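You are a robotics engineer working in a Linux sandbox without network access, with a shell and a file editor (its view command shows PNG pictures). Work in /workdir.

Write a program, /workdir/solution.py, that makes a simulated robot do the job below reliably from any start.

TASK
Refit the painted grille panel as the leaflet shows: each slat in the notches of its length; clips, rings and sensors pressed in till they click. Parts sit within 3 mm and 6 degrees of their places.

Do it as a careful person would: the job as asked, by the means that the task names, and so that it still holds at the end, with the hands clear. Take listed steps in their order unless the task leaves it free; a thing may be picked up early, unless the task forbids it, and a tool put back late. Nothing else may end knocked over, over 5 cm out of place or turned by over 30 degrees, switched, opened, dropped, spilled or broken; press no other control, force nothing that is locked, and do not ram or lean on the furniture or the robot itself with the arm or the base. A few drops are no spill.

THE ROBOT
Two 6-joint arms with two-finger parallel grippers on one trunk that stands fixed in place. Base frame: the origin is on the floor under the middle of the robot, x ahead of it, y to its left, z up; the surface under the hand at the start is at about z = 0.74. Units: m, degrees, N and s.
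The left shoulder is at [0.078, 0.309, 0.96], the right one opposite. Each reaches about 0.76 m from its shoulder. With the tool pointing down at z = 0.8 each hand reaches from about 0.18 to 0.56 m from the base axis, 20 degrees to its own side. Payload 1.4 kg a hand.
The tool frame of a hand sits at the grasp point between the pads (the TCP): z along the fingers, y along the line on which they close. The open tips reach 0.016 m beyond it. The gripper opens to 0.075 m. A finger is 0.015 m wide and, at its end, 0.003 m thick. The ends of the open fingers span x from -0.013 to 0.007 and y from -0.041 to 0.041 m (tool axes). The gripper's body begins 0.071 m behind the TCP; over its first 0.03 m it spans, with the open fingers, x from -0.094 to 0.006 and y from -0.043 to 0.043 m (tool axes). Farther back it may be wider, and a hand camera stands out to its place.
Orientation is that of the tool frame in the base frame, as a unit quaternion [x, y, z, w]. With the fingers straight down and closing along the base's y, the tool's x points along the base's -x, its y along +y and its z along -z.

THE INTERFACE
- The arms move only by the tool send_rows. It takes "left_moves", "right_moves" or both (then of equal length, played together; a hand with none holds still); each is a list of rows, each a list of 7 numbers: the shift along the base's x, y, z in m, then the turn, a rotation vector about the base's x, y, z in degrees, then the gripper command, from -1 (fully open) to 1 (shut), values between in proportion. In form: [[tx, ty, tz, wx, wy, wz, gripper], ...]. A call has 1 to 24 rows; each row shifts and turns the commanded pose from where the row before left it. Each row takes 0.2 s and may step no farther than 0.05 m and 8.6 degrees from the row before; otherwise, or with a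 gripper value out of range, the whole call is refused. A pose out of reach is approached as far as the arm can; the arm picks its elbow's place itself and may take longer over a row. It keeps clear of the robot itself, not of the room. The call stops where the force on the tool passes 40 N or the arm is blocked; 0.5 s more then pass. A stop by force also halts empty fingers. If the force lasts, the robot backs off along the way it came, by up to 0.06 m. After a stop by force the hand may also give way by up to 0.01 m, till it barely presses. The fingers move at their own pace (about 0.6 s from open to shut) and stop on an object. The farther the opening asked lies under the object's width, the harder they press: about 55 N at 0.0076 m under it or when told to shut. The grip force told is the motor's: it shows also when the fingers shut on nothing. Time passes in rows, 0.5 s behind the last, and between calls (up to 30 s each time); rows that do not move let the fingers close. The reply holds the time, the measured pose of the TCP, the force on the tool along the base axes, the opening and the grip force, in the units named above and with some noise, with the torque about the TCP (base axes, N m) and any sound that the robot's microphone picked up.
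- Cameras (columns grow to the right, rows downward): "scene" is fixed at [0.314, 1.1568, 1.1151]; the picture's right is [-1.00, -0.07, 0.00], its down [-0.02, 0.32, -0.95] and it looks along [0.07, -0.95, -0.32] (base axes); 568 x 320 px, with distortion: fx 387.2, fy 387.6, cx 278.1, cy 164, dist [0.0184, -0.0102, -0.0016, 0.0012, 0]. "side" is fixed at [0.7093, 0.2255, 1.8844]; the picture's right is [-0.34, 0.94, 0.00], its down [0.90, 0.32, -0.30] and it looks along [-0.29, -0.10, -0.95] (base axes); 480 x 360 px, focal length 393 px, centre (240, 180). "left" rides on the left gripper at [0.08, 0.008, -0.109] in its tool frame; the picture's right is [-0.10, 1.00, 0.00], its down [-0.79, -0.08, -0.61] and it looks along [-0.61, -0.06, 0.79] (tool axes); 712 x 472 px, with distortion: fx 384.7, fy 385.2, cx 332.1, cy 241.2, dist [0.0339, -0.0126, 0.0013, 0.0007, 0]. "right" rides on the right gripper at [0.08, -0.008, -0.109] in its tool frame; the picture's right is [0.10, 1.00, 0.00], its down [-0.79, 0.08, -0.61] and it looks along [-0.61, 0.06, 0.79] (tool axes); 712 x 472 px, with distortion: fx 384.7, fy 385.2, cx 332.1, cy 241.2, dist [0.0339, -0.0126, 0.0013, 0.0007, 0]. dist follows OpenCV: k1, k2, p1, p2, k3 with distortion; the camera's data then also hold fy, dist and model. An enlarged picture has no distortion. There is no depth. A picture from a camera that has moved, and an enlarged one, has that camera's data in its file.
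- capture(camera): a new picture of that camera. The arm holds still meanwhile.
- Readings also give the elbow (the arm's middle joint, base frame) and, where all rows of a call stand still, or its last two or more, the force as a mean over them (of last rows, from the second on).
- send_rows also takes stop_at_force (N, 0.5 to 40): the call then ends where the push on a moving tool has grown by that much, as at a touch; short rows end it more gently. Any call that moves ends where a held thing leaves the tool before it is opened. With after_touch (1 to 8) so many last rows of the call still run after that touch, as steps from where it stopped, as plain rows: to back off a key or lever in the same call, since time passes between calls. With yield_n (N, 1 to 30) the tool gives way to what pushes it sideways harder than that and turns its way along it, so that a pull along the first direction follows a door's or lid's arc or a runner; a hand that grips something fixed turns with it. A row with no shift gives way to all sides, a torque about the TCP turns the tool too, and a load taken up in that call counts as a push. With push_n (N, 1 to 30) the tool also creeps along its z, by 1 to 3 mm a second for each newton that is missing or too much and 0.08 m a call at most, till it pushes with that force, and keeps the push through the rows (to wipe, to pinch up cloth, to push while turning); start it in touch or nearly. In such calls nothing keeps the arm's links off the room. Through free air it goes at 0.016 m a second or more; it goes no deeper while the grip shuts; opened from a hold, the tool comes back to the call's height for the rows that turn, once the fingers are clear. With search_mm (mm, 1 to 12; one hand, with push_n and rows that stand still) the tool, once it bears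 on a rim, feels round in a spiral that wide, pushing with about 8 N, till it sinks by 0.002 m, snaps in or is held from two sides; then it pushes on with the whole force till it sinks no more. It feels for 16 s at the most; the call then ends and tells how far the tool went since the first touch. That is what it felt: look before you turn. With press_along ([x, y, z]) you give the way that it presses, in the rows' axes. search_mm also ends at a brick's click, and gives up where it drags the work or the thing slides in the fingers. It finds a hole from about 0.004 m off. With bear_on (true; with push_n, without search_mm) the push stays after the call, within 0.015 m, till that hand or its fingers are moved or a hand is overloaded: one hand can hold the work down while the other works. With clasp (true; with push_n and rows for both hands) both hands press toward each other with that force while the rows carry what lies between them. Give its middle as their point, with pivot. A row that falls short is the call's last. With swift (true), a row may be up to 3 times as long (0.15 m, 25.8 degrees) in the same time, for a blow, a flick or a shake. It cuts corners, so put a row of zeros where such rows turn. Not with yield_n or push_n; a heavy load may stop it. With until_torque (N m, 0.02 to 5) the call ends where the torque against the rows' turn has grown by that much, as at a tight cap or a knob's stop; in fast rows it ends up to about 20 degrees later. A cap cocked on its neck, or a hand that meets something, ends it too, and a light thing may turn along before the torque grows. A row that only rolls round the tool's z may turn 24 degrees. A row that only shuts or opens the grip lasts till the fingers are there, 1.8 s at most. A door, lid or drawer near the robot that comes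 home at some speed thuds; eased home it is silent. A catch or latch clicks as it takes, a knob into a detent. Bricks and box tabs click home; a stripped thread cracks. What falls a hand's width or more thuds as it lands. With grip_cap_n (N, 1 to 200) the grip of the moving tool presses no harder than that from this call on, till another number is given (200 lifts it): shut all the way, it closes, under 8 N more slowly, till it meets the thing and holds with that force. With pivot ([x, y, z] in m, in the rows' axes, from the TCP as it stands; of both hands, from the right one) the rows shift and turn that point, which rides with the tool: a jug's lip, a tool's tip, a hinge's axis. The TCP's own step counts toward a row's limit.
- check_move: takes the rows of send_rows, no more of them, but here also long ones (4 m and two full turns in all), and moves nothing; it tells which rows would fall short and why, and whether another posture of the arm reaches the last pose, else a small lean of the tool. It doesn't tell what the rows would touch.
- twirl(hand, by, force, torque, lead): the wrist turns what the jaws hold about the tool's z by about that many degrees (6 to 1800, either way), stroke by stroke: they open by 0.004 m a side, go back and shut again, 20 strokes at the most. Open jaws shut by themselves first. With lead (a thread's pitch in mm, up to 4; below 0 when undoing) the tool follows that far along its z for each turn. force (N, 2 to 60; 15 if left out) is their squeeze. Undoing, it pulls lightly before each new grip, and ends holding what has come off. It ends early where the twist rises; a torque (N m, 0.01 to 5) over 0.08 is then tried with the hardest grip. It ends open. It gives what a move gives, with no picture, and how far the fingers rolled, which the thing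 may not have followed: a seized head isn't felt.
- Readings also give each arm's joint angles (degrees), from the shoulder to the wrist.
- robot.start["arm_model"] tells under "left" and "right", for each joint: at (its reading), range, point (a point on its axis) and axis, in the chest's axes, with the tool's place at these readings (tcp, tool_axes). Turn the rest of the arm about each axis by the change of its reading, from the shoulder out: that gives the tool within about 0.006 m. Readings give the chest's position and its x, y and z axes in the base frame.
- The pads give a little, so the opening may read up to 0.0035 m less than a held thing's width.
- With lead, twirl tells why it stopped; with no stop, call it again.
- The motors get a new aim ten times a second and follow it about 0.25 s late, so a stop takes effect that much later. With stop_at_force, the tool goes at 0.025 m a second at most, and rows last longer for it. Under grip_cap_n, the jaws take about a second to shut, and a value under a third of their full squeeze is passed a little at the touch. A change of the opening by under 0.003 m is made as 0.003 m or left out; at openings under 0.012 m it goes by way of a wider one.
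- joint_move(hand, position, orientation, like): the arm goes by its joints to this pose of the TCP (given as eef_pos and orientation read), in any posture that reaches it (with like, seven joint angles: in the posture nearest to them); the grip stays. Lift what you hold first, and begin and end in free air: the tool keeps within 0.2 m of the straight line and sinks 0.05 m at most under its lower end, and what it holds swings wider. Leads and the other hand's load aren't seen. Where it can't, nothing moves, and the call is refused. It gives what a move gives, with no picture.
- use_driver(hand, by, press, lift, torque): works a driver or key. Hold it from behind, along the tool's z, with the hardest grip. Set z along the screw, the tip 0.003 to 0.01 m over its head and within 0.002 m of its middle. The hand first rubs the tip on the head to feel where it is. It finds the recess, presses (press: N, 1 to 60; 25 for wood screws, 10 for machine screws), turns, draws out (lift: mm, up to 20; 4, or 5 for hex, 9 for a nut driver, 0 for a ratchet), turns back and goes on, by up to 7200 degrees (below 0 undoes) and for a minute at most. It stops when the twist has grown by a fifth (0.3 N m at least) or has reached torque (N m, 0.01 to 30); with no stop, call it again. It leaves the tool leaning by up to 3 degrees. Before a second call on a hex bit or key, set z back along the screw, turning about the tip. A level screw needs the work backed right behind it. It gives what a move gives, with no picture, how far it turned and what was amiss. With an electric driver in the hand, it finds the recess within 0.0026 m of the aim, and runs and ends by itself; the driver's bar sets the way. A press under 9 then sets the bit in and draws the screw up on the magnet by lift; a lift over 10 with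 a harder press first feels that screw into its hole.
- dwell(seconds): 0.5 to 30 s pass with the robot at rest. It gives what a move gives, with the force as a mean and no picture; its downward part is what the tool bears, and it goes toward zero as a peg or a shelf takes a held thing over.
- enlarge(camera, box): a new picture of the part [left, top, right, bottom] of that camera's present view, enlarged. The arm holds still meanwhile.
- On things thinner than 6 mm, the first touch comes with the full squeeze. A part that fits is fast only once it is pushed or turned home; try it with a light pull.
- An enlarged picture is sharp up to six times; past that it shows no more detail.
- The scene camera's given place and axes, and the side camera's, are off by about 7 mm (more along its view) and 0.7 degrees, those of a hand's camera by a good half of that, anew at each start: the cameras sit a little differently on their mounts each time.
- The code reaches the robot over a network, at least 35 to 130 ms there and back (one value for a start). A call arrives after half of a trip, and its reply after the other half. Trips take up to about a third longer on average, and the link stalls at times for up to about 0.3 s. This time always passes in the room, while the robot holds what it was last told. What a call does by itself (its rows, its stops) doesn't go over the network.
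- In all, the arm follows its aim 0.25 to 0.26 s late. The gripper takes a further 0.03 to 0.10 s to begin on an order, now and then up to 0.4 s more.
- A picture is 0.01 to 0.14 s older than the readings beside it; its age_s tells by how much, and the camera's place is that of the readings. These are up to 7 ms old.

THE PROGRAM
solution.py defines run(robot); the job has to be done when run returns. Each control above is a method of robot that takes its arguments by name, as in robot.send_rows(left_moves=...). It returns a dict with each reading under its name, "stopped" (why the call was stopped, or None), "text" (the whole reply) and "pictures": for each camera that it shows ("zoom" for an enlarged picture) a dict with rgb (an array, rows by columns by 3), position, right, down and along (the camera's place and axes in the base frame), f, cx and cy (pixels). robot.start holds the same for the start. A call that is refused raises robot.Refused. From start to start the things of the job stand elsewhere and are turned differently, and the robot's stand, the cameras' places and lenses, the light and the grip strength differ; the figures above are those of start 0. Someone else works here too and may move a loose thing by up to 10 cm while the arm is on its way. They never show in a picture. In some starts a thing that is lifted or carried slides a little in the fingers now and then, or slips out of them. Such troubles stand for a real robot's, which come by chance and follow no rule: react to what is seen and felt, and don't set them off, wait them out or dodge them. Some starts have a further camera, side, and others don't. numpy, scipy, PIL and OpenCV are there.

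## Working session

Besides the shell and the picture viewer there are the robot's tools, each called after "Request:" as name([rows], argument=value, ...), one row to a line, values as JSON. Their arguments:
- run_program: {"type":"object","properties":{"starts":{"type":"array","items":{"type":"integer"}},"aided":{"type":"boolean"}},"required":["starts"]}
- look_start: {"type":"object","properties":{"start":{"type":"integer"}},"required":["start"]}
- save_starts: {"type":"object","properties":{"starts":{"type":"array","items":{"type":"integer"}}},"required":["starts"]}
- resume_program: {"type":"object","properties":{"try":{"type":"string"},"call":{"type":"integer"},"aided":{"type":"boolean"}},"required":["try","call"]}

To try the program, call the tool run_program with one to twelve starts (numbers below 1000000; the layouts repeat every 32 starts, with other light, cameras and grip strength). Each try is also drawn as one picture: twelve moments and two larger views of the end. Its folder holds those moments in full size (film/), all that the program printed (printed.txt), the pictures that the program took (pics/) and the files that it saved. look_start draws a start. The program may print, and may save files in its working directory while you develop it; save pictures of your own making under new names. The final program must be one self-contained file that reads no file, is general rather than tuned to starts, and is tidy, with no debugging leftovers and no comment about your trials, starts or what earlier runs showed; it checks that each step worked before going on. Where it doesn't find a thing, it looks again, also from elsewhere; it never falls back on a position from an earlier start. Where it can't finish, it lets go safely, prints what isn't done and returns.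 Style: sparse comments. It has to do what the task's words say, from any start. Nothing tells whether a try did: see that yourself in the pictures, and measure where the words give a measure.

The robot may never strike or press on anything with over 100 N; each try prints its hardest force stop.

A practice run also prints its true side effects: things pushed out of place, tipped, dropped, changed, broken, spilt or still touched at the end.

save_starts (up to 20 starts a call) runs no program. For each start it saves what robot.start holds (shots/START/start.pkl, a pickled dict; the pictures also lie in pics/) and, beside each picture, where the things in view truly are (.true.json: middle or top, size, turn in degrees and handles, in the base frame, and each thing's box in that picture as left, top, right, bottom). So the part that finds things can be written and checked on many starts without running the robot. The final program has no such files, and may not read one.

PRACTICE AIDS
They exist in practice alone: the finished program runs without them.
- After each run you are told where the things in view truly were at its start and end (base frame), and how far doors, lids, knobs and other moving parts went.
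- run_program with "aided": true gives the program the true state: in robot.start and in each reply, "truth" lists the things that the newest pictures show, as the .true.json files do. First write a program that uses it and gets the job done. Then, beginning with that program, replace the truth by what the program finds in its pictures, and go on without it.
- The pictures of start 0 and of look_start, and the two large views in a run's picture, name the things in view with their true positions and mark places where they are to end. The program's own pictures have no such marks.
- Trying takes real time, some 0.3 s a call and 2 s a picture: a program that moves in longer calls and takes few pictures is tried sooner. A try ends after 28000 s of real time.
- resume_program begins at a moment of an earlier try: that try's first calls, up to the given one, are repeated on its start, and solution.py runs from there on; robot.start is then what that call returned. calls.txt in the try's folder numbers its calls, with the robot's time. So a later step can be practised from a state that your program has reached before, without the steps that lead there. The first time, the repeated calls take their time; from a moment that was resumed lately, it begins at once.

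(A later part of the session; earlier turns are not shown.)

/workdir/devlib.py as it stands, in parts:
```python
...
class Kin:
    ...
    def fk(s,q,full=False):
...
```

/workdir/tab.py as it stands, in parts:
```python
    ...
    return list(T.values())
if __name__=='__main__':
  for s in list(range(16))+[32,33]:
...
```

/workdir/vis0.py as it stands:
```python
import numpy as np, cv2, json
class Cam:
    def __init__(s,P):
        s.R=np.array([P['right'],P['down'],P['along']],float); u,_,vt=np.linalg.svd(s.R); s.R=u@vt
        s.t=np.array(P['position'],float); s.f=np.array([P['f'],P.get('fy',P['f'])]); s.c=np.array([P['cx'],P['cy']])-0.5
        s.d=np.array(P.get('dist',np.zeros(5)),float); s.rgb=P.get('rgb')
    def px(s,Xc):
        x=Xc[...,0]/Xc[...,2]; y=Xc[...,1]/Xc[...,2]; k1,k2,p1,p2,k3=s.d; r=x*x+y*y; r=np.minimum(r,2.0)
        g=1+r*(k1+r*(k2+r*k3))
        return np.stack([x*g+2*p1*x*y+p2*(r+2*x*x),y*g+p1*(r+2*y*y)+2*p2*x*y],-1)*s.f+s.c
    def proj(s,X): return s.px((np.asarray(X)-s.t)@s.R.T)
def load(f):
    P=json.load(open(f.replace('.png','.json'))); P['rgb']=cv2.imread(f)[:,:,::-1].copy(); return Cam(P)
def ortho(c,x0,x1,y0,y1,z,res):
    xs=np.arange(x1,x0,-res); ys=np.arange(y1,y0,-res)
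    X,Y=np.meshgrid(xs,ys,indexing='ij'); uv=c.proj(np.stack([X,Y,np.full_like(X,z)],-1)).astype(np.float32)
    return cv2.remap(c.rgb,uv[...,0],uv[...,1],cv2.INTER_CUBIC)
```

View /workdir/tmp/a.png

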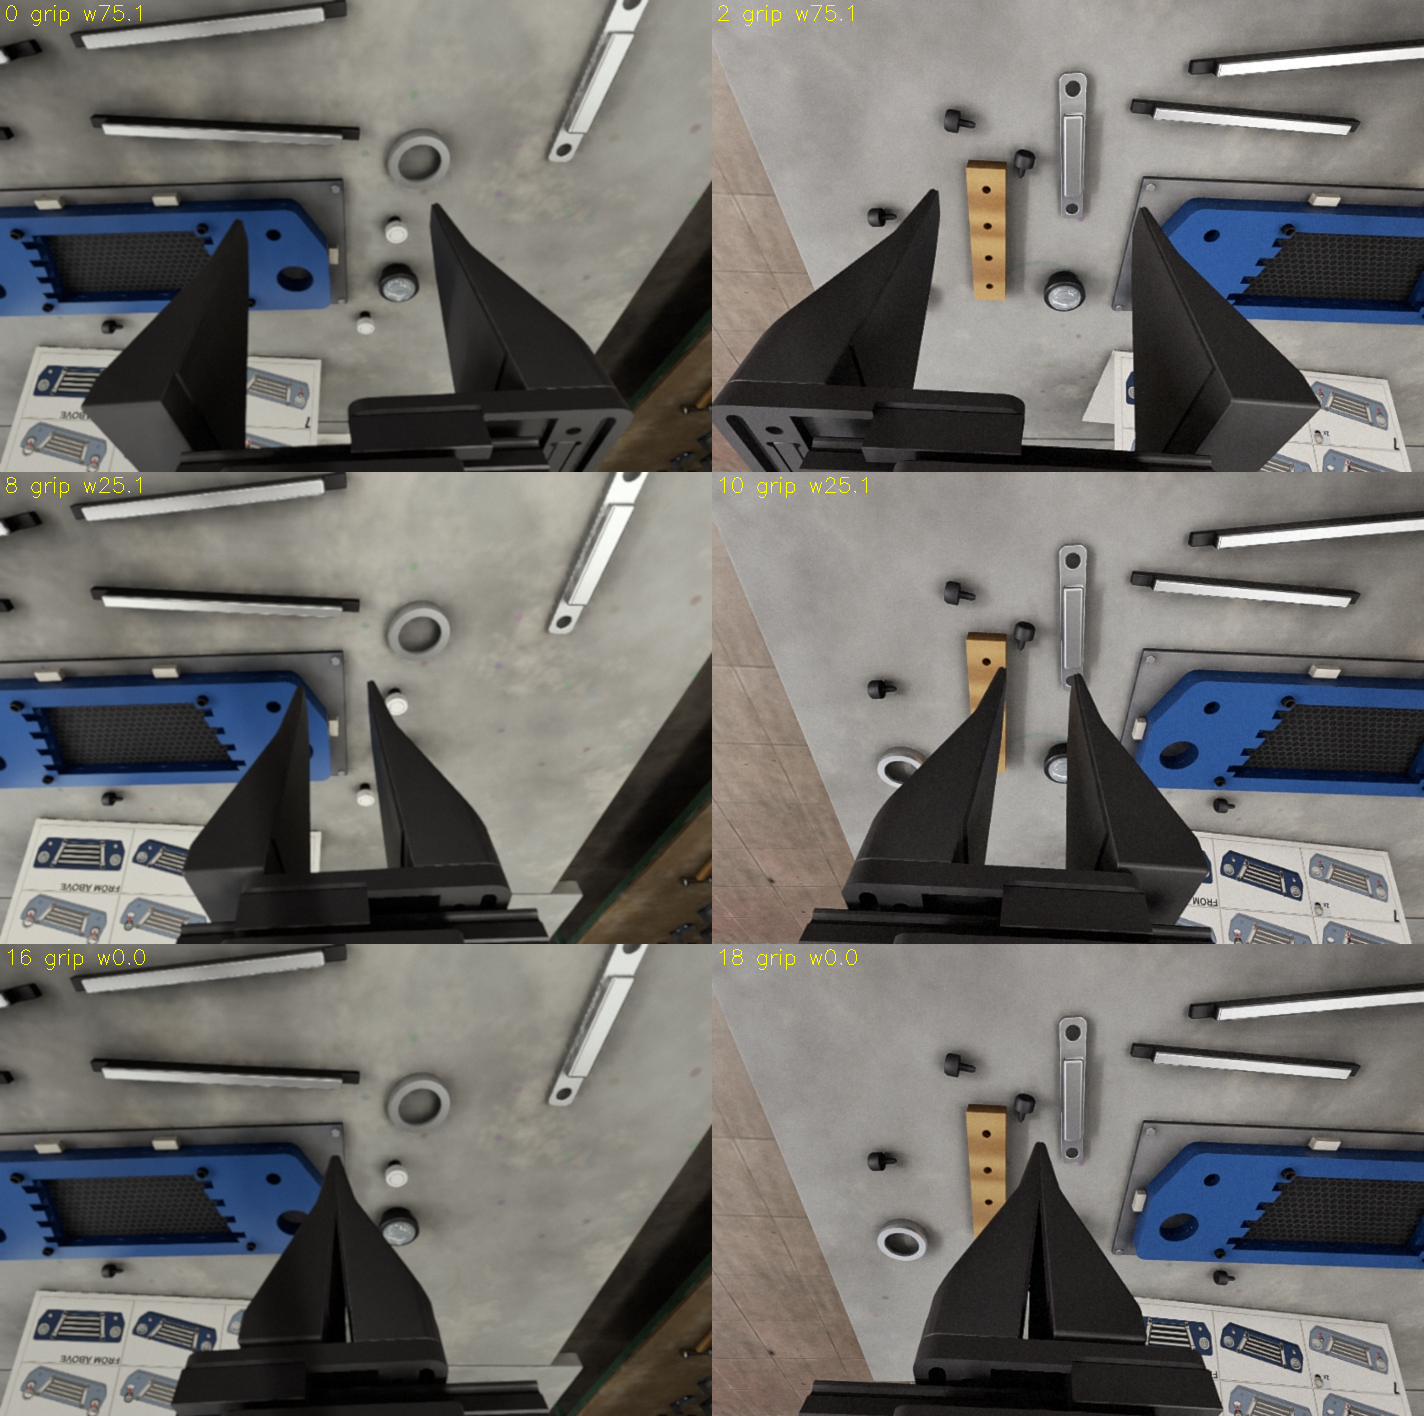

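```bash
mkdir -p /workdir/src; cd /workdir; cat > src/a_geom.py <<'E'
"""Refits the grille panel: slats, side trims, clips, fog lights, rings and sensors, in the leaflet's order."""
import itertools

import cv2
import numpy as np
from scipy.spatial import ConvexHull
from scipy.spatial.transform import Rotation

cv2.setNumThreads(1)
MM = 1e-3
DEG = np.pi / 180
UP = np.array([0.0, 0.0, 1.0])


# ---------------------------------------------------------------- poses

def unit(v):
    v = np.asarray(v, float)
    return v / np.maximum(np.linalg.norm(v, axis=-1, keepdims=True), 1e-12)


def norm(v):
    return float(np.linalg.norm(v))


def rot(vector):
    return cv2.Rodrigues(np.array(vector, float))[0]


def rotvec(R):
    return Rotation.from_matrix(R).as_rotvec()


def pose(R=None, p=(0, 0, 0)):
    T = np.eye(4)
    if R is not None:
        T[:3, :3] = R
    T[:3, 3] = p
    return T


def shift(x=0.0, y=0.0, z=0.0):
    return pose(p=(x, y, z))


def spin(angle):
    return pose(rot([0, 0, angle]))


def inv(T):
    return pose(T[:3, :3].T, -T[:3, :3].T @ T[:3, 3])


def apply(T, points):
    return np.asarray(points, float) @ T[:3, :3].T + T[:3, 3]


def nudge(T, step):
    """T shifted by step[:3] and turned about its own origin by step[3:], both in the outer axes."""
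    return pose(rot(step[3:]) @ T[:3, :3], T[:3, 3] + step[:3])


def gap(A, B):
    """The step that nudges A onto B."""
    return np.r_[B[:3, 3] - A[:3, 3], rotvec(B[:3, :3] @ A[:3, :3].T)]


def heading(v):
    return float(np.arctan2(v[1], v[0]))


def wrap(angle, period=2 * np.pi):
    return (angle + period / 2) % period - period / 2


def angle_between(a, b):
    return float(np.arccos(np.clip(unit(a) @ unit(b), -1, 1)))


def turn_onto(a, b):
    return rot(unit(np.cross(a, b)) * angle_between(a, b))


class Solid:
    """A convex body."""

    def __init__(self, corners):
        self.corners = np.array(corners, float)
        self.planes = np.unique(ConvexHull(self.corners).equations.round(6), axis=0)
        self.middle = self.corners.mean(0)
        self.radius = np.linalg.norm(self.corners - self.middle, axis=1).max()

    def hides(self, eye, points, grow):
        rays = points - eye
        length = np.linalg.norm(rays, axis=1)
        along = np.clip(rays @ (self.middle - eye) / length, 0, length)
        near = np.linalg.norm(eye + rays * (along / length)[:, None] - self.middle, axis=1) < self.radius + 2 * abs(grow)
        hidden = np.zeros(len(points), bool)
        if near.any():
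            slope = rays[near] @ self.planes[:, :3].T
            slope[np.abs(slope) < 1e-12] = 1e-12
            t = (grow - self.planes[:, :3] @ eye - self.planes[:, 3]) / slope
            enter = np.where(slope < 0, t, 0).max(1)
            hidden[near] = enter < np.where(slope > 0, t, 1).min(1)
        return hidden

    def distance(self, points):
        return (points @ self.planes[:, :3].T + self.planes[:, 3]).max(-1)


def box(x, y, z):
    return Solid(np.array(list(itertools.product(x, y, z))) * MM)


def frustum(levels, centre=(0, 0), sides=20):
    a = np.arange(sides) * 2 * np.pi / sides
    return Solid(np.vstack([np.c_[centre[0] + r * np.cos(a), centre[1] + r * np.sin(a), np.full(sides, z)]
                            for r, z in levels]) * MM)
E
cat > ba0.py <<'E'
import sys; sys.path.insert(0,'/workdir/src')
from a_geom import *
import pickle
from vis0 import Cam
def prep(rgb,gam=1.0):
    im=(rgb.astype(np.float32)/255)**gam*255
    return cv2.GaussianBlur(im,(0,0),0.7)
def edges(img,uv,n,reach,K=3,pol=None,thr=2.0):
    s=np.arange(-reach-1,reach+1.01,0.5); t=np.c_[-n[:,1],n[:,0]]; prof=0
    for o in (-1.2,0,1.2):
        q=(uv[:,None]+s[None,:,None]*n[:,None]+o*t[:,None]).astype(np.float32)
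        prof=prof+cv2.remap(img,q[...,0],q[...,1],cv2.INTER_CUBIC,borderMode=cv2.BORDER_REPLICATE)/3
    d=prof[:,2:]-prof[:,:-2]; m=np.sqrt((d*d).mean(2))
    if pol is not None: m=np.where(d.sum(2)*pol[:,None]<0,0,m)
    a,b,c=m[:,:-2],m[:,1:-1],m[:,2:]
    pk=(b>a)&(b>=c)&(b>thr); off=s[2:-2]+0.25*(a-c)/np.minimum(a-2*b+c,-1e-6)
    st=np.where(pk,b,0); i=np.argsort(-st,1)[:,:K]
    return np.take_along_axis(off,i,1),np.take_along_axis(st,i,1)
# rough finger
def finger(sg,w,dummy=0):
    pts=[(6,0,16),(-6,0,16),(6,3,16),(-6,3,16),(7,7,-6),(-25,0,-6),(-25,7,-6),(7,30,-52),(7,0,-52),(-94,0,-56),(-94,30,-56),(7,30,-71),(7,0,-71),(-94,0,-71),(-94,30,-71)]
    P=np.array(pts,float); P[:,1]=(P[:,1]+w*500)*sg; return Solid(P*MM)
BODY=box((-94,8),(-45,45),(-90,-58))
def hand_hidden(P,c,X):
    if P['cam'] not in('left','right'): return np.zeros(len(X),bool)
    Ti=inv(pose(P['R'],P['p'])); eye=apply(Ti,P['position'])
    c0=Cam(P); Xl=apply(Ti,((X-c.t)@c.R.T)@c0.R+c0.t)
    return finger(1,P['w']).hides(eye,Xl,0.005)|finger(-1,P['w']).hides(eye,Xl,0.005)|BODY.hides(eye,Xl,0.005)
PAR=dict(H=75,W=220,cx=-22,cy=190,wx=53,wy=97.5,sl=0.25,pitch=26,nw=5.75,ny=111,th=20,bx=58,by=110.3,bsl=0.25,br=6,bri=4,bh=6,fx=21.6,fy=181,fr=21,sx=-44.7,sy=166,sr=8,nd=8,wd=14)
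def panel_edges(p):
    E=[]
    def line(a,b,n,face=None,m=0.08,kind=0):
        a=np.array(a,float);b=np.array(b,float); t=np.linspace(m,1-m,n)[:,None]
        for q in a+(b-a)*t: E.append(np.r_[q,unit(b-a),face if face is not None else (0,0,1),kind])
    def circ(x,y,z,r,n,side=False,kind=0):
        for a in np.arange(n)*2*np.pi/n+0.1: E.append([x+r*np.cos(a),y+r*np.sin(a),z,-np.sin(a),np.cos(a),0]+([np.cos(a),np.sin(a),0] if side else [0,0,1])+[kind])
    H,W=p['H'],p['W']
    for s in(1,-1):
        line((H,0,0),(H,s*(W-18),0),16,m=0.02); line((-H,0,0),(-H,s*(p['cy']-10),0),16,m=0.02)
        line((H-18,s*W,0),(p['cx']+6,s*W,0),10); line((p['cx'],s*W,0),(-H,s*p['cy'],0),8,m=0.2)
        line((H,0,-p['th']),(H,s*(W-18),-p['th']),8,(1,0,0)); line((-H,0,-p['th']),(-H,s*(p['cy']-10),-p['th']),8,(-1,0,0)); line((H-18,s*W,-p['th']),(15,s*W,-p['th']),4,(0,s,0))
        wy=lambda x:s*(p['wy']+p['sl']*x)
        for x in(p['wx'],-p['wx']): line((x,0,0),(x,wy(x),0),10,m=0.04)
        xs=[-p['wx']]
        for k in(-1.5,-0.5,0.5,1.5):
            x=k*p['pitch']; a,b=x-p['nw'],x+p['nw']; e=s*(p['ny']+p['sl']*x); xs+=[a,b]
            line((a,wy(a),0),(a,e,0),3,m=0.25); line((b,wy(b),0),(b,e,0),3,m=0.25); line((a,e,0),(b,e,0),3,m=0.25)
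            line((a,wy(a),-p['nd']),(b,wy(b),-p['nd']),2,(0,-s,0),m=0.35,kind=1)
        xs.append(p['wx'])
        for a,b in zip(xs[::2],xs[1::2]): line((a,wy(a),0),(b,wy(b),0),3,m=0.25)
        for x in(p['bx'],-p['bx']):
            y=s*(p['by']+p['bsl']*x); circ(x,y,p['bh'],p['br'],10); circ(x,y,p['bh'],p['bri'],8); circ(x,y,0,p['br'],10,True)
        circ(p['fx'],s*p['fy'],0,p['fr'],28); circ(p['sx'],s*p['sy'],0,p['sr'],14)
    for x in(1,-1): line((x*p['wx'],-70,-p['wd']),(x*p['wx'],70,-p['wd']),10,(-x,0,0),kind=1)
    E=np.array(E); return E[:,:3]*MM,E[:,3:6],E[:,6:9],E[:,9]
def blue(rgb):
    f=rgb.astype(np.float32); return np.clip(((f[...,2]-f[...,0])/(f.sum(-1)/3+20)-0.1)/0.25,0,1)
def top_mask(X,Y):
    Y=np.abs(Y); m=(np.abs(X)<75)&(Y<220)&(Y<190+(X+75)*30/53)
    return m&~((np.abs(X)<53)&(Y<97.5+.25*X))&(np.hypot(X-21.6,Y-181)>21)
def locate(P,c,z=0.766):
    xs=np.arange(0.25,0.8,0.004); ys=np.arange(-0.25,0.6,0.004); X,Y=np.meshgrid(xs,ys,indexing='ij'); G=np.stack([X,Y,np.full_like(X,z)],-1)
    uv=c.proj(G).astype(np.float32); Hh,Ww=c.rgb.shape[:2]
    ok=((G-c.t)@c.R[2]>0.05)&(uv[...,0]>0)&(uv[...,0]<Ww-1)&(uv[...,1]>0)&(uv[...,1]<Hh-1)&~hand_hidden(P,c,G.reshape(-1,3)).reshape(X.shape)
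    B=((cv2.remap(blue(c.rgb),uv[...,0],uv[...,1],1)-0.4)*ok).astype(np.float32); best=(-1e9,)
    g=np.arange(-60,61)*4.0; GX,GY=np.meshgrid(g,g,indexing='ij')
    for a in np.radians(np.arange(-12,13,2)):
        k=top_mask(GX*np.cos(a)+GY*np.sin(a),-GX*np.sin(a)+GY*np.cos(a)).astype(np.float32)
        r=cv2.filter2D(B,-1,k,borderType=cv2.BORDER_CONSTANT); i,j=np.unravel_index(r.argmax(),r.shape)
        if r[i,j]>best[0]: best=(r[i,j],xs[i],ys[j],a)
    return shift(best[1],best[2],z)@spin(best[3])
def setcam(c,T): c.R=T[:3,:3].T.copy(); c.t=T[:3,3].copy()
def camT(c): return pose(c.R.T,c.t)
def match(P,c,img,X,T,N,reach,sig):
    uv=c.proj(X); Hh,Ww=img.shape[:2]
    ok=((X-c.t)@c.R[2]>0.03)&(uv[:,0]>4)&(uv[:,0]<Ww-5)&(uv[:,1]>4)&(uv[:,1]<Hh-5)&((unit(c.t-X)*N).sum(1)>0.15)&~hand_hidden(P,c,X)
    i=np.where(ok)[0]; uv=uv[i]; t=unit(c.proj(X[i]+T[i]*1e-4)-uv); n=np.c_[t[:,1],-t[:,0]]
    off,st=edges(img,uv,n,reach); return i,uv,n,off,st
def assign(off,st,pred,sig):
    q=st**2/(st**2+36)*np.sqrt(st/(st.max(1,keepdims=True)+1e-6))/(1+((off-pred[:,None])/sig)**2)**2
    k=q.argmax(1); r=np.arange(len(k)); return off[r,k],q[r,k]
def jac(c,X,n):
    T=camT(c); u0=c.proj(X); J=[]
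    for k in range(6):
        d=np.zeros(6); d[k]=1e-5; setcam(c,nudge(T,d)); J.append(((c.proj(X)-u0)*n).sum(1)/1e-5)
    setcam(c,T); return np.array(J).T
def fit(P,c,img,M,sched=((16,8),(10,4),(6,2),(4,1),(3,0.7))):
    X,T,N,_=M
    for reach,sig in sched:
        i,uv,n,off,st=match(P,c,img,X,T,N,reach,sig); J=jac(c,X[i],n); x=np.zeros(6)
        for it in range(6):
            d,w=assign(off,st,J@x,sig); x=np.linalg.solve(J.T@(J*w[:,None])+np.diag([1e3]*3+[1e2]*3)*sig**2,J.T@(w*d))
        setcam(c,nudge(camT(c),x))
    r=d-J@x; return (w>0.25).mean(),np.sqrt((w*r*r).sum()/w.sum()),len(i)
def draw(c,X,sc=1):
    im=cv2.resize(c.rgb[:,:,::-1],None,fx=sc,fy=sc,interpolation=cv2.INTER_CUBIC)
    for u in (c.proj(X)+0.5)*sc-0.5:
        if abs(u).max()<3000: cv2.circle(im,(int(u[0]*16),int(u[1]*16)),14,(0,255,255),-1,cv2.LINE_AA,4)
    return im
if __name__=='__main__':
    M=panel_edges(PAR); out=[]
    for s in (0,1,7):
        log,st=pickle.load(open(f'runs/006_start{s}/log.pkl','rb'))
        for P in log[1:]:
            c=Cam(P); Tp=locate(P,c); setcam(c,inv(Tp)@camT(c)); img=prep(c.rgb)
            r=fit(P,c,img,M); out.append(dict(s=s,P=P,T=camT(c),r=r))
        print(s,[(round(o['r'][0],2),round(o['r'][1],2)) for o in out if o['s']==s])
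    pickle.dump(out,open('tmp/ba.pkl','wb'))
E
time python3 ba0.py 2>&1 | sed 's/np.float64//g'
```

```text
0 [((0.9), (0.22)), ((0.75), (0.32)), ((0.75), (0.33)), ((0.73), (0.32)), ((0.27), (0.3)), ((0.71), (0.33)), ((0.77), (0.35)), ((0.51), (0.33)), ((0.72), (0.33)), ((0.67), (0.32)), ((0.33), (0.23)), ((0.72), (0.34)), ((0.72), (0.29)), ((0.22), (0.45)), ((0.77), (0.31)), ((0.25), (0.44)), ((0.72), (0.33)), ((0.74), (0.34)), ((0.73), (0.35)), ((0.71), (0.34)), ((0.78), (0.31)), ((0.24), (0.36)), ((0.72), (0.31)), ((0.78), (0.27)), ((0.44), (0.36)), ((0.8), (0.27)), ((0.81), (0.26)), ((0.77), (0.26)), ((0.81), (0.28)), ((0.76), (0.28)), ((0.79), (0.27)), ((0.79), (0.28)), ((0.83), (0.28)), ((0.12), (0.48)), ((0.66), (0.3)), ((0.85), (0.24)), ((0.79), (0.26)), ((0.83), (0.25)), ((0.47), (0.4)), ((0.52), (0.34)), ((0.77), (0.27)), ((0.78), (0.31)), ((0.76), (0.27)), ((0.72), (0.31)), ((0.82), (0.25))]
1 [((0.88), (0.24)), ((0.79), (0.28)), ((0.74), (0.27)), ((0.85), (0.25)), ((0.82), (0.28)), ((0.68), (0.34)), ((0.76), (0.29)), ((0.79), (0.28)), ((0.35), (0.4)), ((0.81), (0.27)), ((0.84), (0.27)), ((0.71), (0.32)), ((0.84), (0.25)), ((0.8), (0.26)), ((0.79), (0.29)), ((0.76), (0.29)), ((0.98), (0.2)), ((0.68), (0.26)), ((0.78), (0.32)), ((0.32), (0.39)), ((0.42), (0.34)), ((0.25), (0.39)), ((0.79), (0.27)), ((0.68), (0.33)), ((0.2), (0.48)), ((0.6), (0.35)), ((0.73), (0.33)), ((0.21), (0.5)), ((0.73), (0.33)), ((0.63), (0.35)), ((0.72), (0.32)), ((0.21), (0.46)), ((0.79), (0.3)), ((0.73), (0.3)), ((0.26), (0.26)), ((0.7), (0.31)), ((0.68), (0.32)), ((0.7), (0.33)), ((0.28), (0.39)), ((0.68), (0.34)), ((0.71), (0.38)), ((0.32), (0.44)), ((0.77), (0.29)), ((0.59), (0.33)), ((0.7), (0.35))]
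7 [((0.88), (0.22)), ((0.65), (0.3)), ((0.78), (0.3)), ((0.77), (0.24)), ((0.71), (0.27)), ((0.15), (0.35)), ((0.72), (0.29)), ((0.17), (0.47)), ((0.38), (0.37)), ((0.19), (0.43)), ((0.8), (0.25)), ((0.22), (0.47)), ((0.79), (0.24)), ((0.75), (0.27)), ((0.84), (0.23)), ((0.18), (0.45)), ((0.91), (0.26)), ((0.87), (0.21)), ((0.82), (0.27)), ((0.81), (0.27)), ((0.56), (0.31)), ((0.72), (0.28)), ((0.81), (0.27)), ((0.76), (0.29)), ((0.23), (0.48)), ((0.74), (0.3)), ((0.74), (0.29)), ((0.26), (0.34)), ((0.21), (0.42)), ((0.71), (0.31)), ((0.76), (0.28)), ((0.31), (0.25)), ((0.79), (0.3)), ((0.71), (0.29)), ((0.32), (0.38)), ((0.69), (0.34)), ((0.78), (0.28)), ((0.79), (0.28)), ((0.25), (0.44)), ((0.72), (0.31)), ((0.25), (0.42)), ((0.24), (0.37)), ((0.75), (0.28)), ((0.69), (0.32)), ((0.28), (0.34))]
real	0m18.558s
user	0m17.839s
sys	0m1.156s
```

```bash
cd /workdir; cat > ba1.py <<'E'
from ba0 import *
def ba(D,par,free,gam=1.0,its=4,edgef=panel_edges):
    par=dict(par)
    for it in range(its):
        M=edgef(par); X,T,N,_=M; dX=[]
        for k in free:
            p2=dict(par); p2[k]+=1e-3; dX.append((edgef(p2)[0]-X)/1e-3)
        A=np.zeros((len(free),)*2); b=np.zeros(len(free)); rs=[]
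        for o in D:
            P=o['P']; c=Cam(P); setcam(c,o['T']); img=prep(c.rgb,gam)
            o['r']=fit(P,c,img,M,((5,2),(3,0.7)) if it==0 else ((3,0.7),)); o['T']=camT(c)
            sig=1.5 if it<2 else 0.7
            i,uv,n,off,st=match(P,c,img,X,T,N,4,sig); J=jac(c,X[i],n); d,w=assign(off,st,np.zeros(len(i)),sig)
            G=np.array([((c.proj(X[i]+g[i]*1e-2)-uv)*n).sum(1)/1e-2 for g in dX]).T
            Hi=np.linalg.inv(J.T@(J*w[:,None])); C=J.T@(G*w[:,None])
            A+=G.T@(G*w[:,None])-C.T@Hi@C; b+=G.T@(w*d)-C.T@Hi@(J.T@(w*d))
        x=np.linalg.solve(A+1e-3*np.eye(len(free)),b)
        for k,v in zip(free,x): par[k]+=v
    print(len(D),'inl',np.mean([o['r'][0] for o in D]).round(3),'rms',np.mean([o['r'][1] for o in D]).round(3),{k:round(float(par[k]),3 if 'sl' in k else 2) for k in free})
    return par
if __name__=='__main__':
    out=pickle.load(open('tmp/ba.pkl','rb')); D=[o for o in out if o['r'][0]>0.62 and o['r'][2]>120]
    free=[k for k in PAR if k!='W']
    p=ba(D,PAR,free,its=6)
    pickle.dump((D,p),open('tmp/ba1.pkl','wb'))
    for gam in (1.0,2.2):
        for s,cam in((0,'left'),(0,'right'),(1,'left')):
            print(gam,s,cam,end=' '); ba([dict(o) for o in D if o['s']==s and o['P']['cam']==cam],p,['H','fr','sr','nw','ny','br','wx','fy','sy','by'],gam,3)
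E
time python3 ba1.py
```

```text
92 inl 0.904 rms 0.197 {'H': 75.06, 'cx': -20.08, 'cy': 190.02, 'wx': 52.81, 'wy': 97.75, 'sl': 0.249, 'pitch': 26.01, 'nw': 5.47, 'ny': 110.54, 'th': 21.28, 'bx': 57.18, 'by': 110.04, 'bsl': 0.25, 'br': 5.13, 'bri': 4.65, 'bh': 5.45, 'fx': 22.04, 'fy': 180.99, 'fr': 20.96, 'sx': -43.97, 'sy': 165.98, 'sr': 7.64, 'nd': 10.45, 'wd': 17.61}
1.0 0 left 16 inl 0.915 rms 0.197 {'H': 75.08, 'fr': 20.86, 'sr': 7.52, 'nw': 5.37, 'ny': 110.5, 'br': 5.01, 'wx': 52.77, 'fy': 181.03, 'sy': 166.07, 'by': 109.84}
1.0 0 right 17 inl 0.92 rms 0.171 {'H': 75.05, 'fr': 21.06, 'sr': 7.76, 'nw': 5.57, 'ny': 110.55, 'br': 5.12, 'wx': 52.88, 'fy': 180.93, 'sy': 165.91, 'by': 110.2}
1.0 1 left 16 inl 0.925 rms 0.173 {'H': 75.13, 'fr': 20.96, 'sr': 7.66, 'nw': 5.47, 'ny': 110.53, 'br': 5.07, 'wx': 52.84, 'fy': 180.97, 'sy': 165.95, 'by': 109.93}
2.2 0 left 16 inl 0.813 rms 0.173 {'H': 75.02, 'fr': 21.27, 'sr': 7.95, 'nw': 5.76, 'ny': 110.68, 'br': 5.66, 'wx': 53.08, 'fy': 180.86, 'sy': 165.86, 'by': 109.82}
2.2 0 right 17 inl 0.843 rms 0.163 {'H': 75.09, 'fr': 21.29, 'sr': 8.0, 'nw': 5.78, 'ny': 110.63, 'br': 5.72, 'wx': 53.14, 'fy': 180.91, 'sy': 165.89, 'by': 109.88}
2.2 1 left 16 inl 0.828 rms 0.165 {'H': 75.07, 'fr': 21.31, 'sr': 8.0, 'nw': 5.77, 'ny': 110.63, 'br': 5.7, 'wx': 53.14, 'fy': 180.9, 'sy': 165.89, 'by': 109.87}
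real	0m16.075s
user	0m14.329s
sys	0m1.247s
```

```bash
cd /workdir; python3 - <<'E'
import re
s=open('ba0.py').read()
s=s.replace("""    im=(rgb.astype(np.float32)/255)**gam*255
""","""    im=(rgb.astype(np.float32)/255)**2.2
""")
s=s.replace("""    pk=(b>a)&(b>=c)&(b>thr); off=s[2:-2]+0.25*(a-c)/np.minimum(a-2*b+c,-1e-6)
    st=np.where(pk,b,0);""","""    off=s[2:-2]+0.25*(a-c)/np.minimum(a-2*b+c,-1e-9)
    st=np.sqrt(((d[:,1:-1]*116/(np.maximum(prof[:,2:-2],0)+0.004)**0.55)**2).mean(2))
    st=np.where((b>a)&(b>=c)&(st>thr),st,0);""")
open('ba0.py','w').write(s)
E
cat > kin0.py <<'E'
from ba1 import *
from devlib import Kin
from scipy.optimize import least_squares
D,p=pickle.load(open('tmp/ba1.pkl','rb'))
p.update(br=5.8,bri=4,bh=6)
p=ba(D,p,[k for k in PAR if k!='W'],its=4); pickle.dump((D,p),open('tmp/ba2.pkl','wb'))
for s in (0,1,7):
    st=pickle.load(open(f'runs/006_start{s}/log.pkl','rb'))[1]
    K={n:Kin(st['arm_model'][n],np.array(st['chest position'])) for n in('left','right')}
    d=[o for o in D if o['s']==s and o['P']['cam']!='side']
    def res(x,mode):
        Tp=shift(*x[:3])@spin(x[3]); R=[]
        for o in d:
            P=o['P']; n=P['cam']; y=x[4:][:24] if n=='left' else x[28:]
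            Tr=pose(P['R'],P['p']); X=inv(Tr)@camT(Cam(P))
            dq=y[:6]*(mode>0)
            T0=pose(*K[n].fk(P['q'])[::-1]); T1=pose(*K[n].fk(P['q']+dq)[::-1])
            Tc=T1@inv(T0)@Tr@nudge(X,y[6:12])
            e=gap(Tc,Tp@o['T']); R.append(np.r_[e[:3]/MM,e[3:]/DEG*3])
        return np.r_[np.ravel(R),x[4:]*np.tile(np.r_[[10]*6,[150]*3,[60]*3,[1]*12],2)]
    for mode in(0,1):
        x0=np.r_[0.5,0.15,0.766,0,np.zeros(48)]; r=least_squares(res,x0,args=(mode,)); e=r.fun[:-48].reshape(-1,6)
        print(s,mode,'panel',(r.x[:3]*1000).round(1),(r.x[3]/DEG).round(2),'rms mm',e[:,:3].std(0).round(2),'deg',(e[:,3:].std(0)/3).round(2))
        if mode:
            for y in(r.x[4:28],r.x[28:]): print('   dq',(y[:6]/DEG).round(2),'X',(y[6:9]/MM).round(1),(y[9:12]/DEG).round(2))
E
time python3 kin0.py
```

```text
92 inl 0.872 rms 0.178 {'H': 75.0, 'cx': -20.05, 'cy': 190.01, 'wx': 53.09, 'wy': 98.05, 'sl': 0.25, 'pitch': 26.0, 'nw': 5.77, 'ny': 110.83, 'th': 21.96, 'bx': 57.03, 'by': 110.05, 'bsl': 0.249, 'br': 5.54, 'bri': 4.74, 'bh': 6.09, 'fx': 21.98, 'fy': 181.01, 'fr': 21.26, 'sx': -44.02, 'sy': 166.0, 'sr': 7.97, 'nd': 10.65, 'wd': 19.15}
0 0 panel [479.6 201.4 778.8] -0.09 rms mm [2.12 3.1  3.22] deg [0.96 0.94 0.22]
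0 1 panel [484.9 198.5 773.5] -0.27 rms mm [0.65 0.75 1.21] deg [0.14 0.13 0.12]
   dq [-0.91 -0.03 -0.77 -0.28 -2.16  1.27] X [ 9.1 -1.1 -5.3] [-0.05  0.1   0.01]
   dq [-1.21  0.24 -0.1   0.45 -1.41  1.2 ] X [0.6 2.3 0.2] [ 0.14 -0.05  0.  ]
1 0 panel [532.9  98.7 774. ] 0.62 rms mm [2.61 2.39 2.69] deg [0.86 1.03 0.25]
1 1 panel [533.2 111.3 767.2] 1.57 rms mm [0.72 0.55 0.85] deg [0.19 0.14 0.13]
   dq [-0.89 -0.1   0.5   0.22  1.23  0.65] X [ 3.2  4.  -4.4] [-0.    0.12 -0.16]
   dq [ 1.53  0.77 -0.36 -2.77  1.17 -3.59] X [-2.8  1.2  6.6] [-0.21  0.35 -0.12]
7 0 panel [529.5 101.6 764.3] 1.03 rms mm [2.28 1.95 2.62] deg [1.29 1.3  0.17]
7 1 panel [525.5 113.1 770.1] 1.7 rms mm [0.53 0.67 0.48] deg [0.21 0.17 0.11]
   dq [-1.01  0.29 -0.24  2.74  1.12 -1.33] X [ 3.6  3.4 -5.8] [-0.2   0.1  -0.11]
   dq [ 2.2   0.24 -0.28 -1.65  1.8  -0.78] X [-4.1  3.4  0.9] [-0.24  0.39 -0.19]
real	0m23.588s
user	0m23.380s
sys	0m0.508s
```

```bash
cd /workdir
cat > kin1.py <<'E'
from ba1 import *
from devlib import Kin
D,p=pickle.load(open('tmp/ba2.pkl','rb'))
def grav(K,q):
    p,R,P,A=K.fk(q,True); tau=np.zeros(6)
    ms=[(1,(P[1]+P[2])/2,1.2),(2,(P[2]+P[3])/2,0.9),(3,P[4],0.45),(4,P[5],0.35),(5,P[5]+R[:,2]*0.05,0.6)]
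    for j,c,m in ms:
        for i in range(j+1): tau[i]+=A[i]@np.cross(c-P[i],[0,0,-9.81*m])
    return tau
rows=[]
for s in (0,1,7):
    log,st=pickle.load(open(f'runs/006_start{s}/log.pkl','rb'))
    K={n:Kin(st['arm_model'][n],np.array(st['chest position'])) for n in('left','right')}
    Tp0={0:shift(.484,.2,.768),1:shift(.533,.11,.768)@spin(.02),7:shift(.527,.11,.768)@spin(.02)}[s]
    for o in D:
        P=o['P']; n=P['cam']
        if o['s']!=s or n=='side': continue
        k=[i for i,Q in enumerate(log) if np.allclose(Q['q'],P['q'])][-1]
        dq=np.sign(P['q']-log[k-1]['q'])
        Tc=camT(Cam(P)); e=gap(Tc,Tp0@o['T']); pp,R,Pt,A=K[n].fk(P['q'],True)
        J=np.vstack([np.cross(A,Tc[:3,3]-Pt).T,A.T]); Rt=P['R']
        JX=np.zeros((6,6)); JX[:3,:3]=Rt; JX[3:,3:]=Rt
        JP=np.zeros((6,6)); JP[:3,:3]=np.eye(3); JP[3:,3:]=np.eye(3); JP[:3,3:]=np.cross(np.eye(3),Tc[:3,3]-Tp0[:3,3]).T
        Jt=np.vstack([np.cross(A,pp-Pt).T,A.T]); mt=Jt.T@np.r_[P['F'],P['T']]
        rows.append(dict(s=s,n=n,e=e,J=J,JX=JX,JP=JP,g=grav(K[n],P['q']),dq=dq,mt=mt,q=P['q']))
W=np.r_[[1/0.4e-3]*3,[1/(0.08*DEG)]*3]
def run(feats,show=False):
    idx={}; A=[];b=[]
    def col(k,sig):
        if k not in idx: idx[k]=(len(idx),sig)
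        return idx[k][0]
    for r in rows:
        M=np.zeros((6,400)); a=(r['s'],r['n'])
        for i in range(6):
            M[:,col(('dq',a,i),2*DEG)]=r['J'][:,i]; M[:,col(('X',a,i),4e-3 if i<3 else .4*DEG)]=r['JX'][:,i]; M[:,col(('P',r['s'],i),[.02,.02,.003,.001,.001,.05][i])]=r['JP'][:,i]
            for f,(fn,shared) in feats.items(): M[:,col((f,None if shared else a,i),0.5*DEG)]=r['J'][:,i]*fn(r)[i]
        A.append(M*W[:,None]); b.append(r['e']*W)
    n=len(idx); A=np.vstack(A)[:,:n]; b=np.concatenate(b); pr=np.array([1/v[1]**2 for v in idx.values()])
    H=np.linalg.inv(A.T@A+np.diag(pr)); x=H@A.T@b; res=b-A@x; loo=[]
    for k in range(len(rows)):
        a=A[6*k:6*k+6]; loo.append(np.linalg.solve(np.eye(6)-a@H@a.T,res[6*k:6*k+6])/W)
    loo=np.array(loo); print(list(feats),'LOO mm',(np.median(abs(loo[:,:3]),0)*1483).round(2),'deg',(np.median(abs(loo[:,3:]),0)*1.483/DEG).round(3))
    if show:
        for f in list(feats)+['dq','X']:
            for a in sorted({k[1] for k in idx if k[0]==f},key=str): print('   ',f,a,np.array([x[idx[(f,a,i)][0]]/(MM if f=='X' and i<3 else DEG) for i in range(6)]).round(2))
run({}); G=lambda r:r['g']
run({'g':(G,True)}); run({'g':(G,False)}); run({'dir':(lambda r:r['dq'],True)}); run({'mt':(lambda r:r['mt'],True)})
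run({'g':(G,True),'dir':(lambda r:r['dq'],True)})
run({'g':(G,True),'dir':(lambda r:r['dq'],True),'q':(lambda r:r['q']-np.radians([0,40,60,65,90,0]),False)})
run({'g':(G,True),'dir':(lambda r:r['dq'],True),'sg':(lambda r:np.tanh(r['g']/0.05),True)},True)
E
python3 kin1.py
```

```text
[] LOO mm [0.92 0.73 0.84] deg [0.184 0.165 0.131]
['g'] LOO mm [0.8  0.91 0.76] deg [0.142 0.116 0.119]
['g'] LOO mm [0.79 0.95 0.79] deg [0.139 0.118 0.122]
['dir'] LOO mm [0.85 0.81 0.81] deg [0.168 0.148 0.131]
['mt'] LOO mm [0.9  0.83 0.73] deg [0.161 0.155 0.131]
['g', 'dir'] LOO mm [0.84 0.83 0.75] deg [0.141 0.117 0.13 ]
['g', 'dir', 'q'] LOO mm [0.77 0.82 0.76] deg [0.15  0.123 0.131]
['g', 'dir', 'sg'] LOO mm [0.83 0.81 0.78] deg [0.147 0.106 0.132]
    g None [0.   0.05 0.12 0.43 0.13 0.  ]
    dir None [-0.01 -0.02  0.    0.   -0.   -0.03]
    sg None [ 0.    0.01 -0.22  0.15  0.05  0.  ]
    dq (0, 'left') [-0.96 -0.2  -1.2  -0.29 -2.17  1.18]
    dq (0, 'right') [-1.21 -0.12 -0.43  0.09 -1.79  1.18]
    dq (1, 'left') [-0.78 -0.15 -0.06  0.27  1.22  0.7 ]
    dq (1, 'right') [ 1.5   0.36 -0.46 -3.06  0.87 -3.38]
    dq (7, 'left') [-1.08  0.23 -0.7   2.64  0.98 -1.35]
    dq (7, 'right') [ 2.22 -0.04 -0.72 -1.83  1.53 -0.72]
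    X (0, 'left') [ 8.77 -1.4  -5.05 -0.08  0.03 -0.04]
    X (0, 'right') [ 0.45  2.32  0.87  0.18 -0.03  0.07]
    X (1, 'left') [ 3.33  4.24 -3.8  -0.04  0.12 -0.09]
    X (1, 'right') [-3.13  1.64  6.53 -0.21  0.3  -0.14]
    X (7, 'left') [ 3.56  3.64 -4.96 -0.2   0.09 -0.04]
    X (7, 'right') [-3.9   3.75  2.2  -0.19  0.38 -0.13]
```

```bash
cd /workdir; python3 - <<'E'
from ba0 import *
log,st=pickle.load(open('runs/007_start0/log.pkl','rb'))
def plane(P,a,b,ar,br,res,fix=0):
    c=Cam(P); T=pose(P['R'],P['p']); A,B=np.meshgrid(np.arange(*ar,res),np.arange(*br,res)); G=np.zeros(A.shape+(3,))+fix; G[...,a]=A; G[...,b]=B
    uv=c.proj(apply(T,G*MM)).astype(np.float32); im=cv2.remap(c.rgb,uv[...,0],uv[...,1],cv2.INTER_CUBIC)[:,:,::-1]
    im=((im/255.)**0.6*255).astype(np.uint8).copy()
    for v in range(-200,200,10):
        u=int((v-ar[0])/res); w=int((v-br[0])/res)
        cv2.line(im,(u,0),(u,2000),(0,255,255) if v%50==0 else (0,150,0),1); cv2.line(im,(0,w),(2000,w),(0,255,255) if v%50==0 else (0,150,0),1)
        if v%20==0: cv2.putText(im,str(v),(u+1,10),0,0.35,(0,0,255)); cv2.putText(im,str(v),(1,w-2),0,0.35,(0,0,255))
    return im
a=plane(log[67],0,2,(-100,30),(-70,40),0.18); b=plane(log[65],1,2,(-60,60),(-70,40),0.18)
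c=plane(log[55],0,2,(-140,130),(-170,40),0.39); d=plane(log[59],1,2,(-130,130),(-170,40),0.39,-10)
top=np.hstack([a,b]); bot=np.hstack([c,d]); W=min(top.shape[1],bot.shape[1])
cv2.imwrite('tmp/a.png',np.vstack([top[:,:W],bot[:,:W]]))
E
```

```text
(no output)
```

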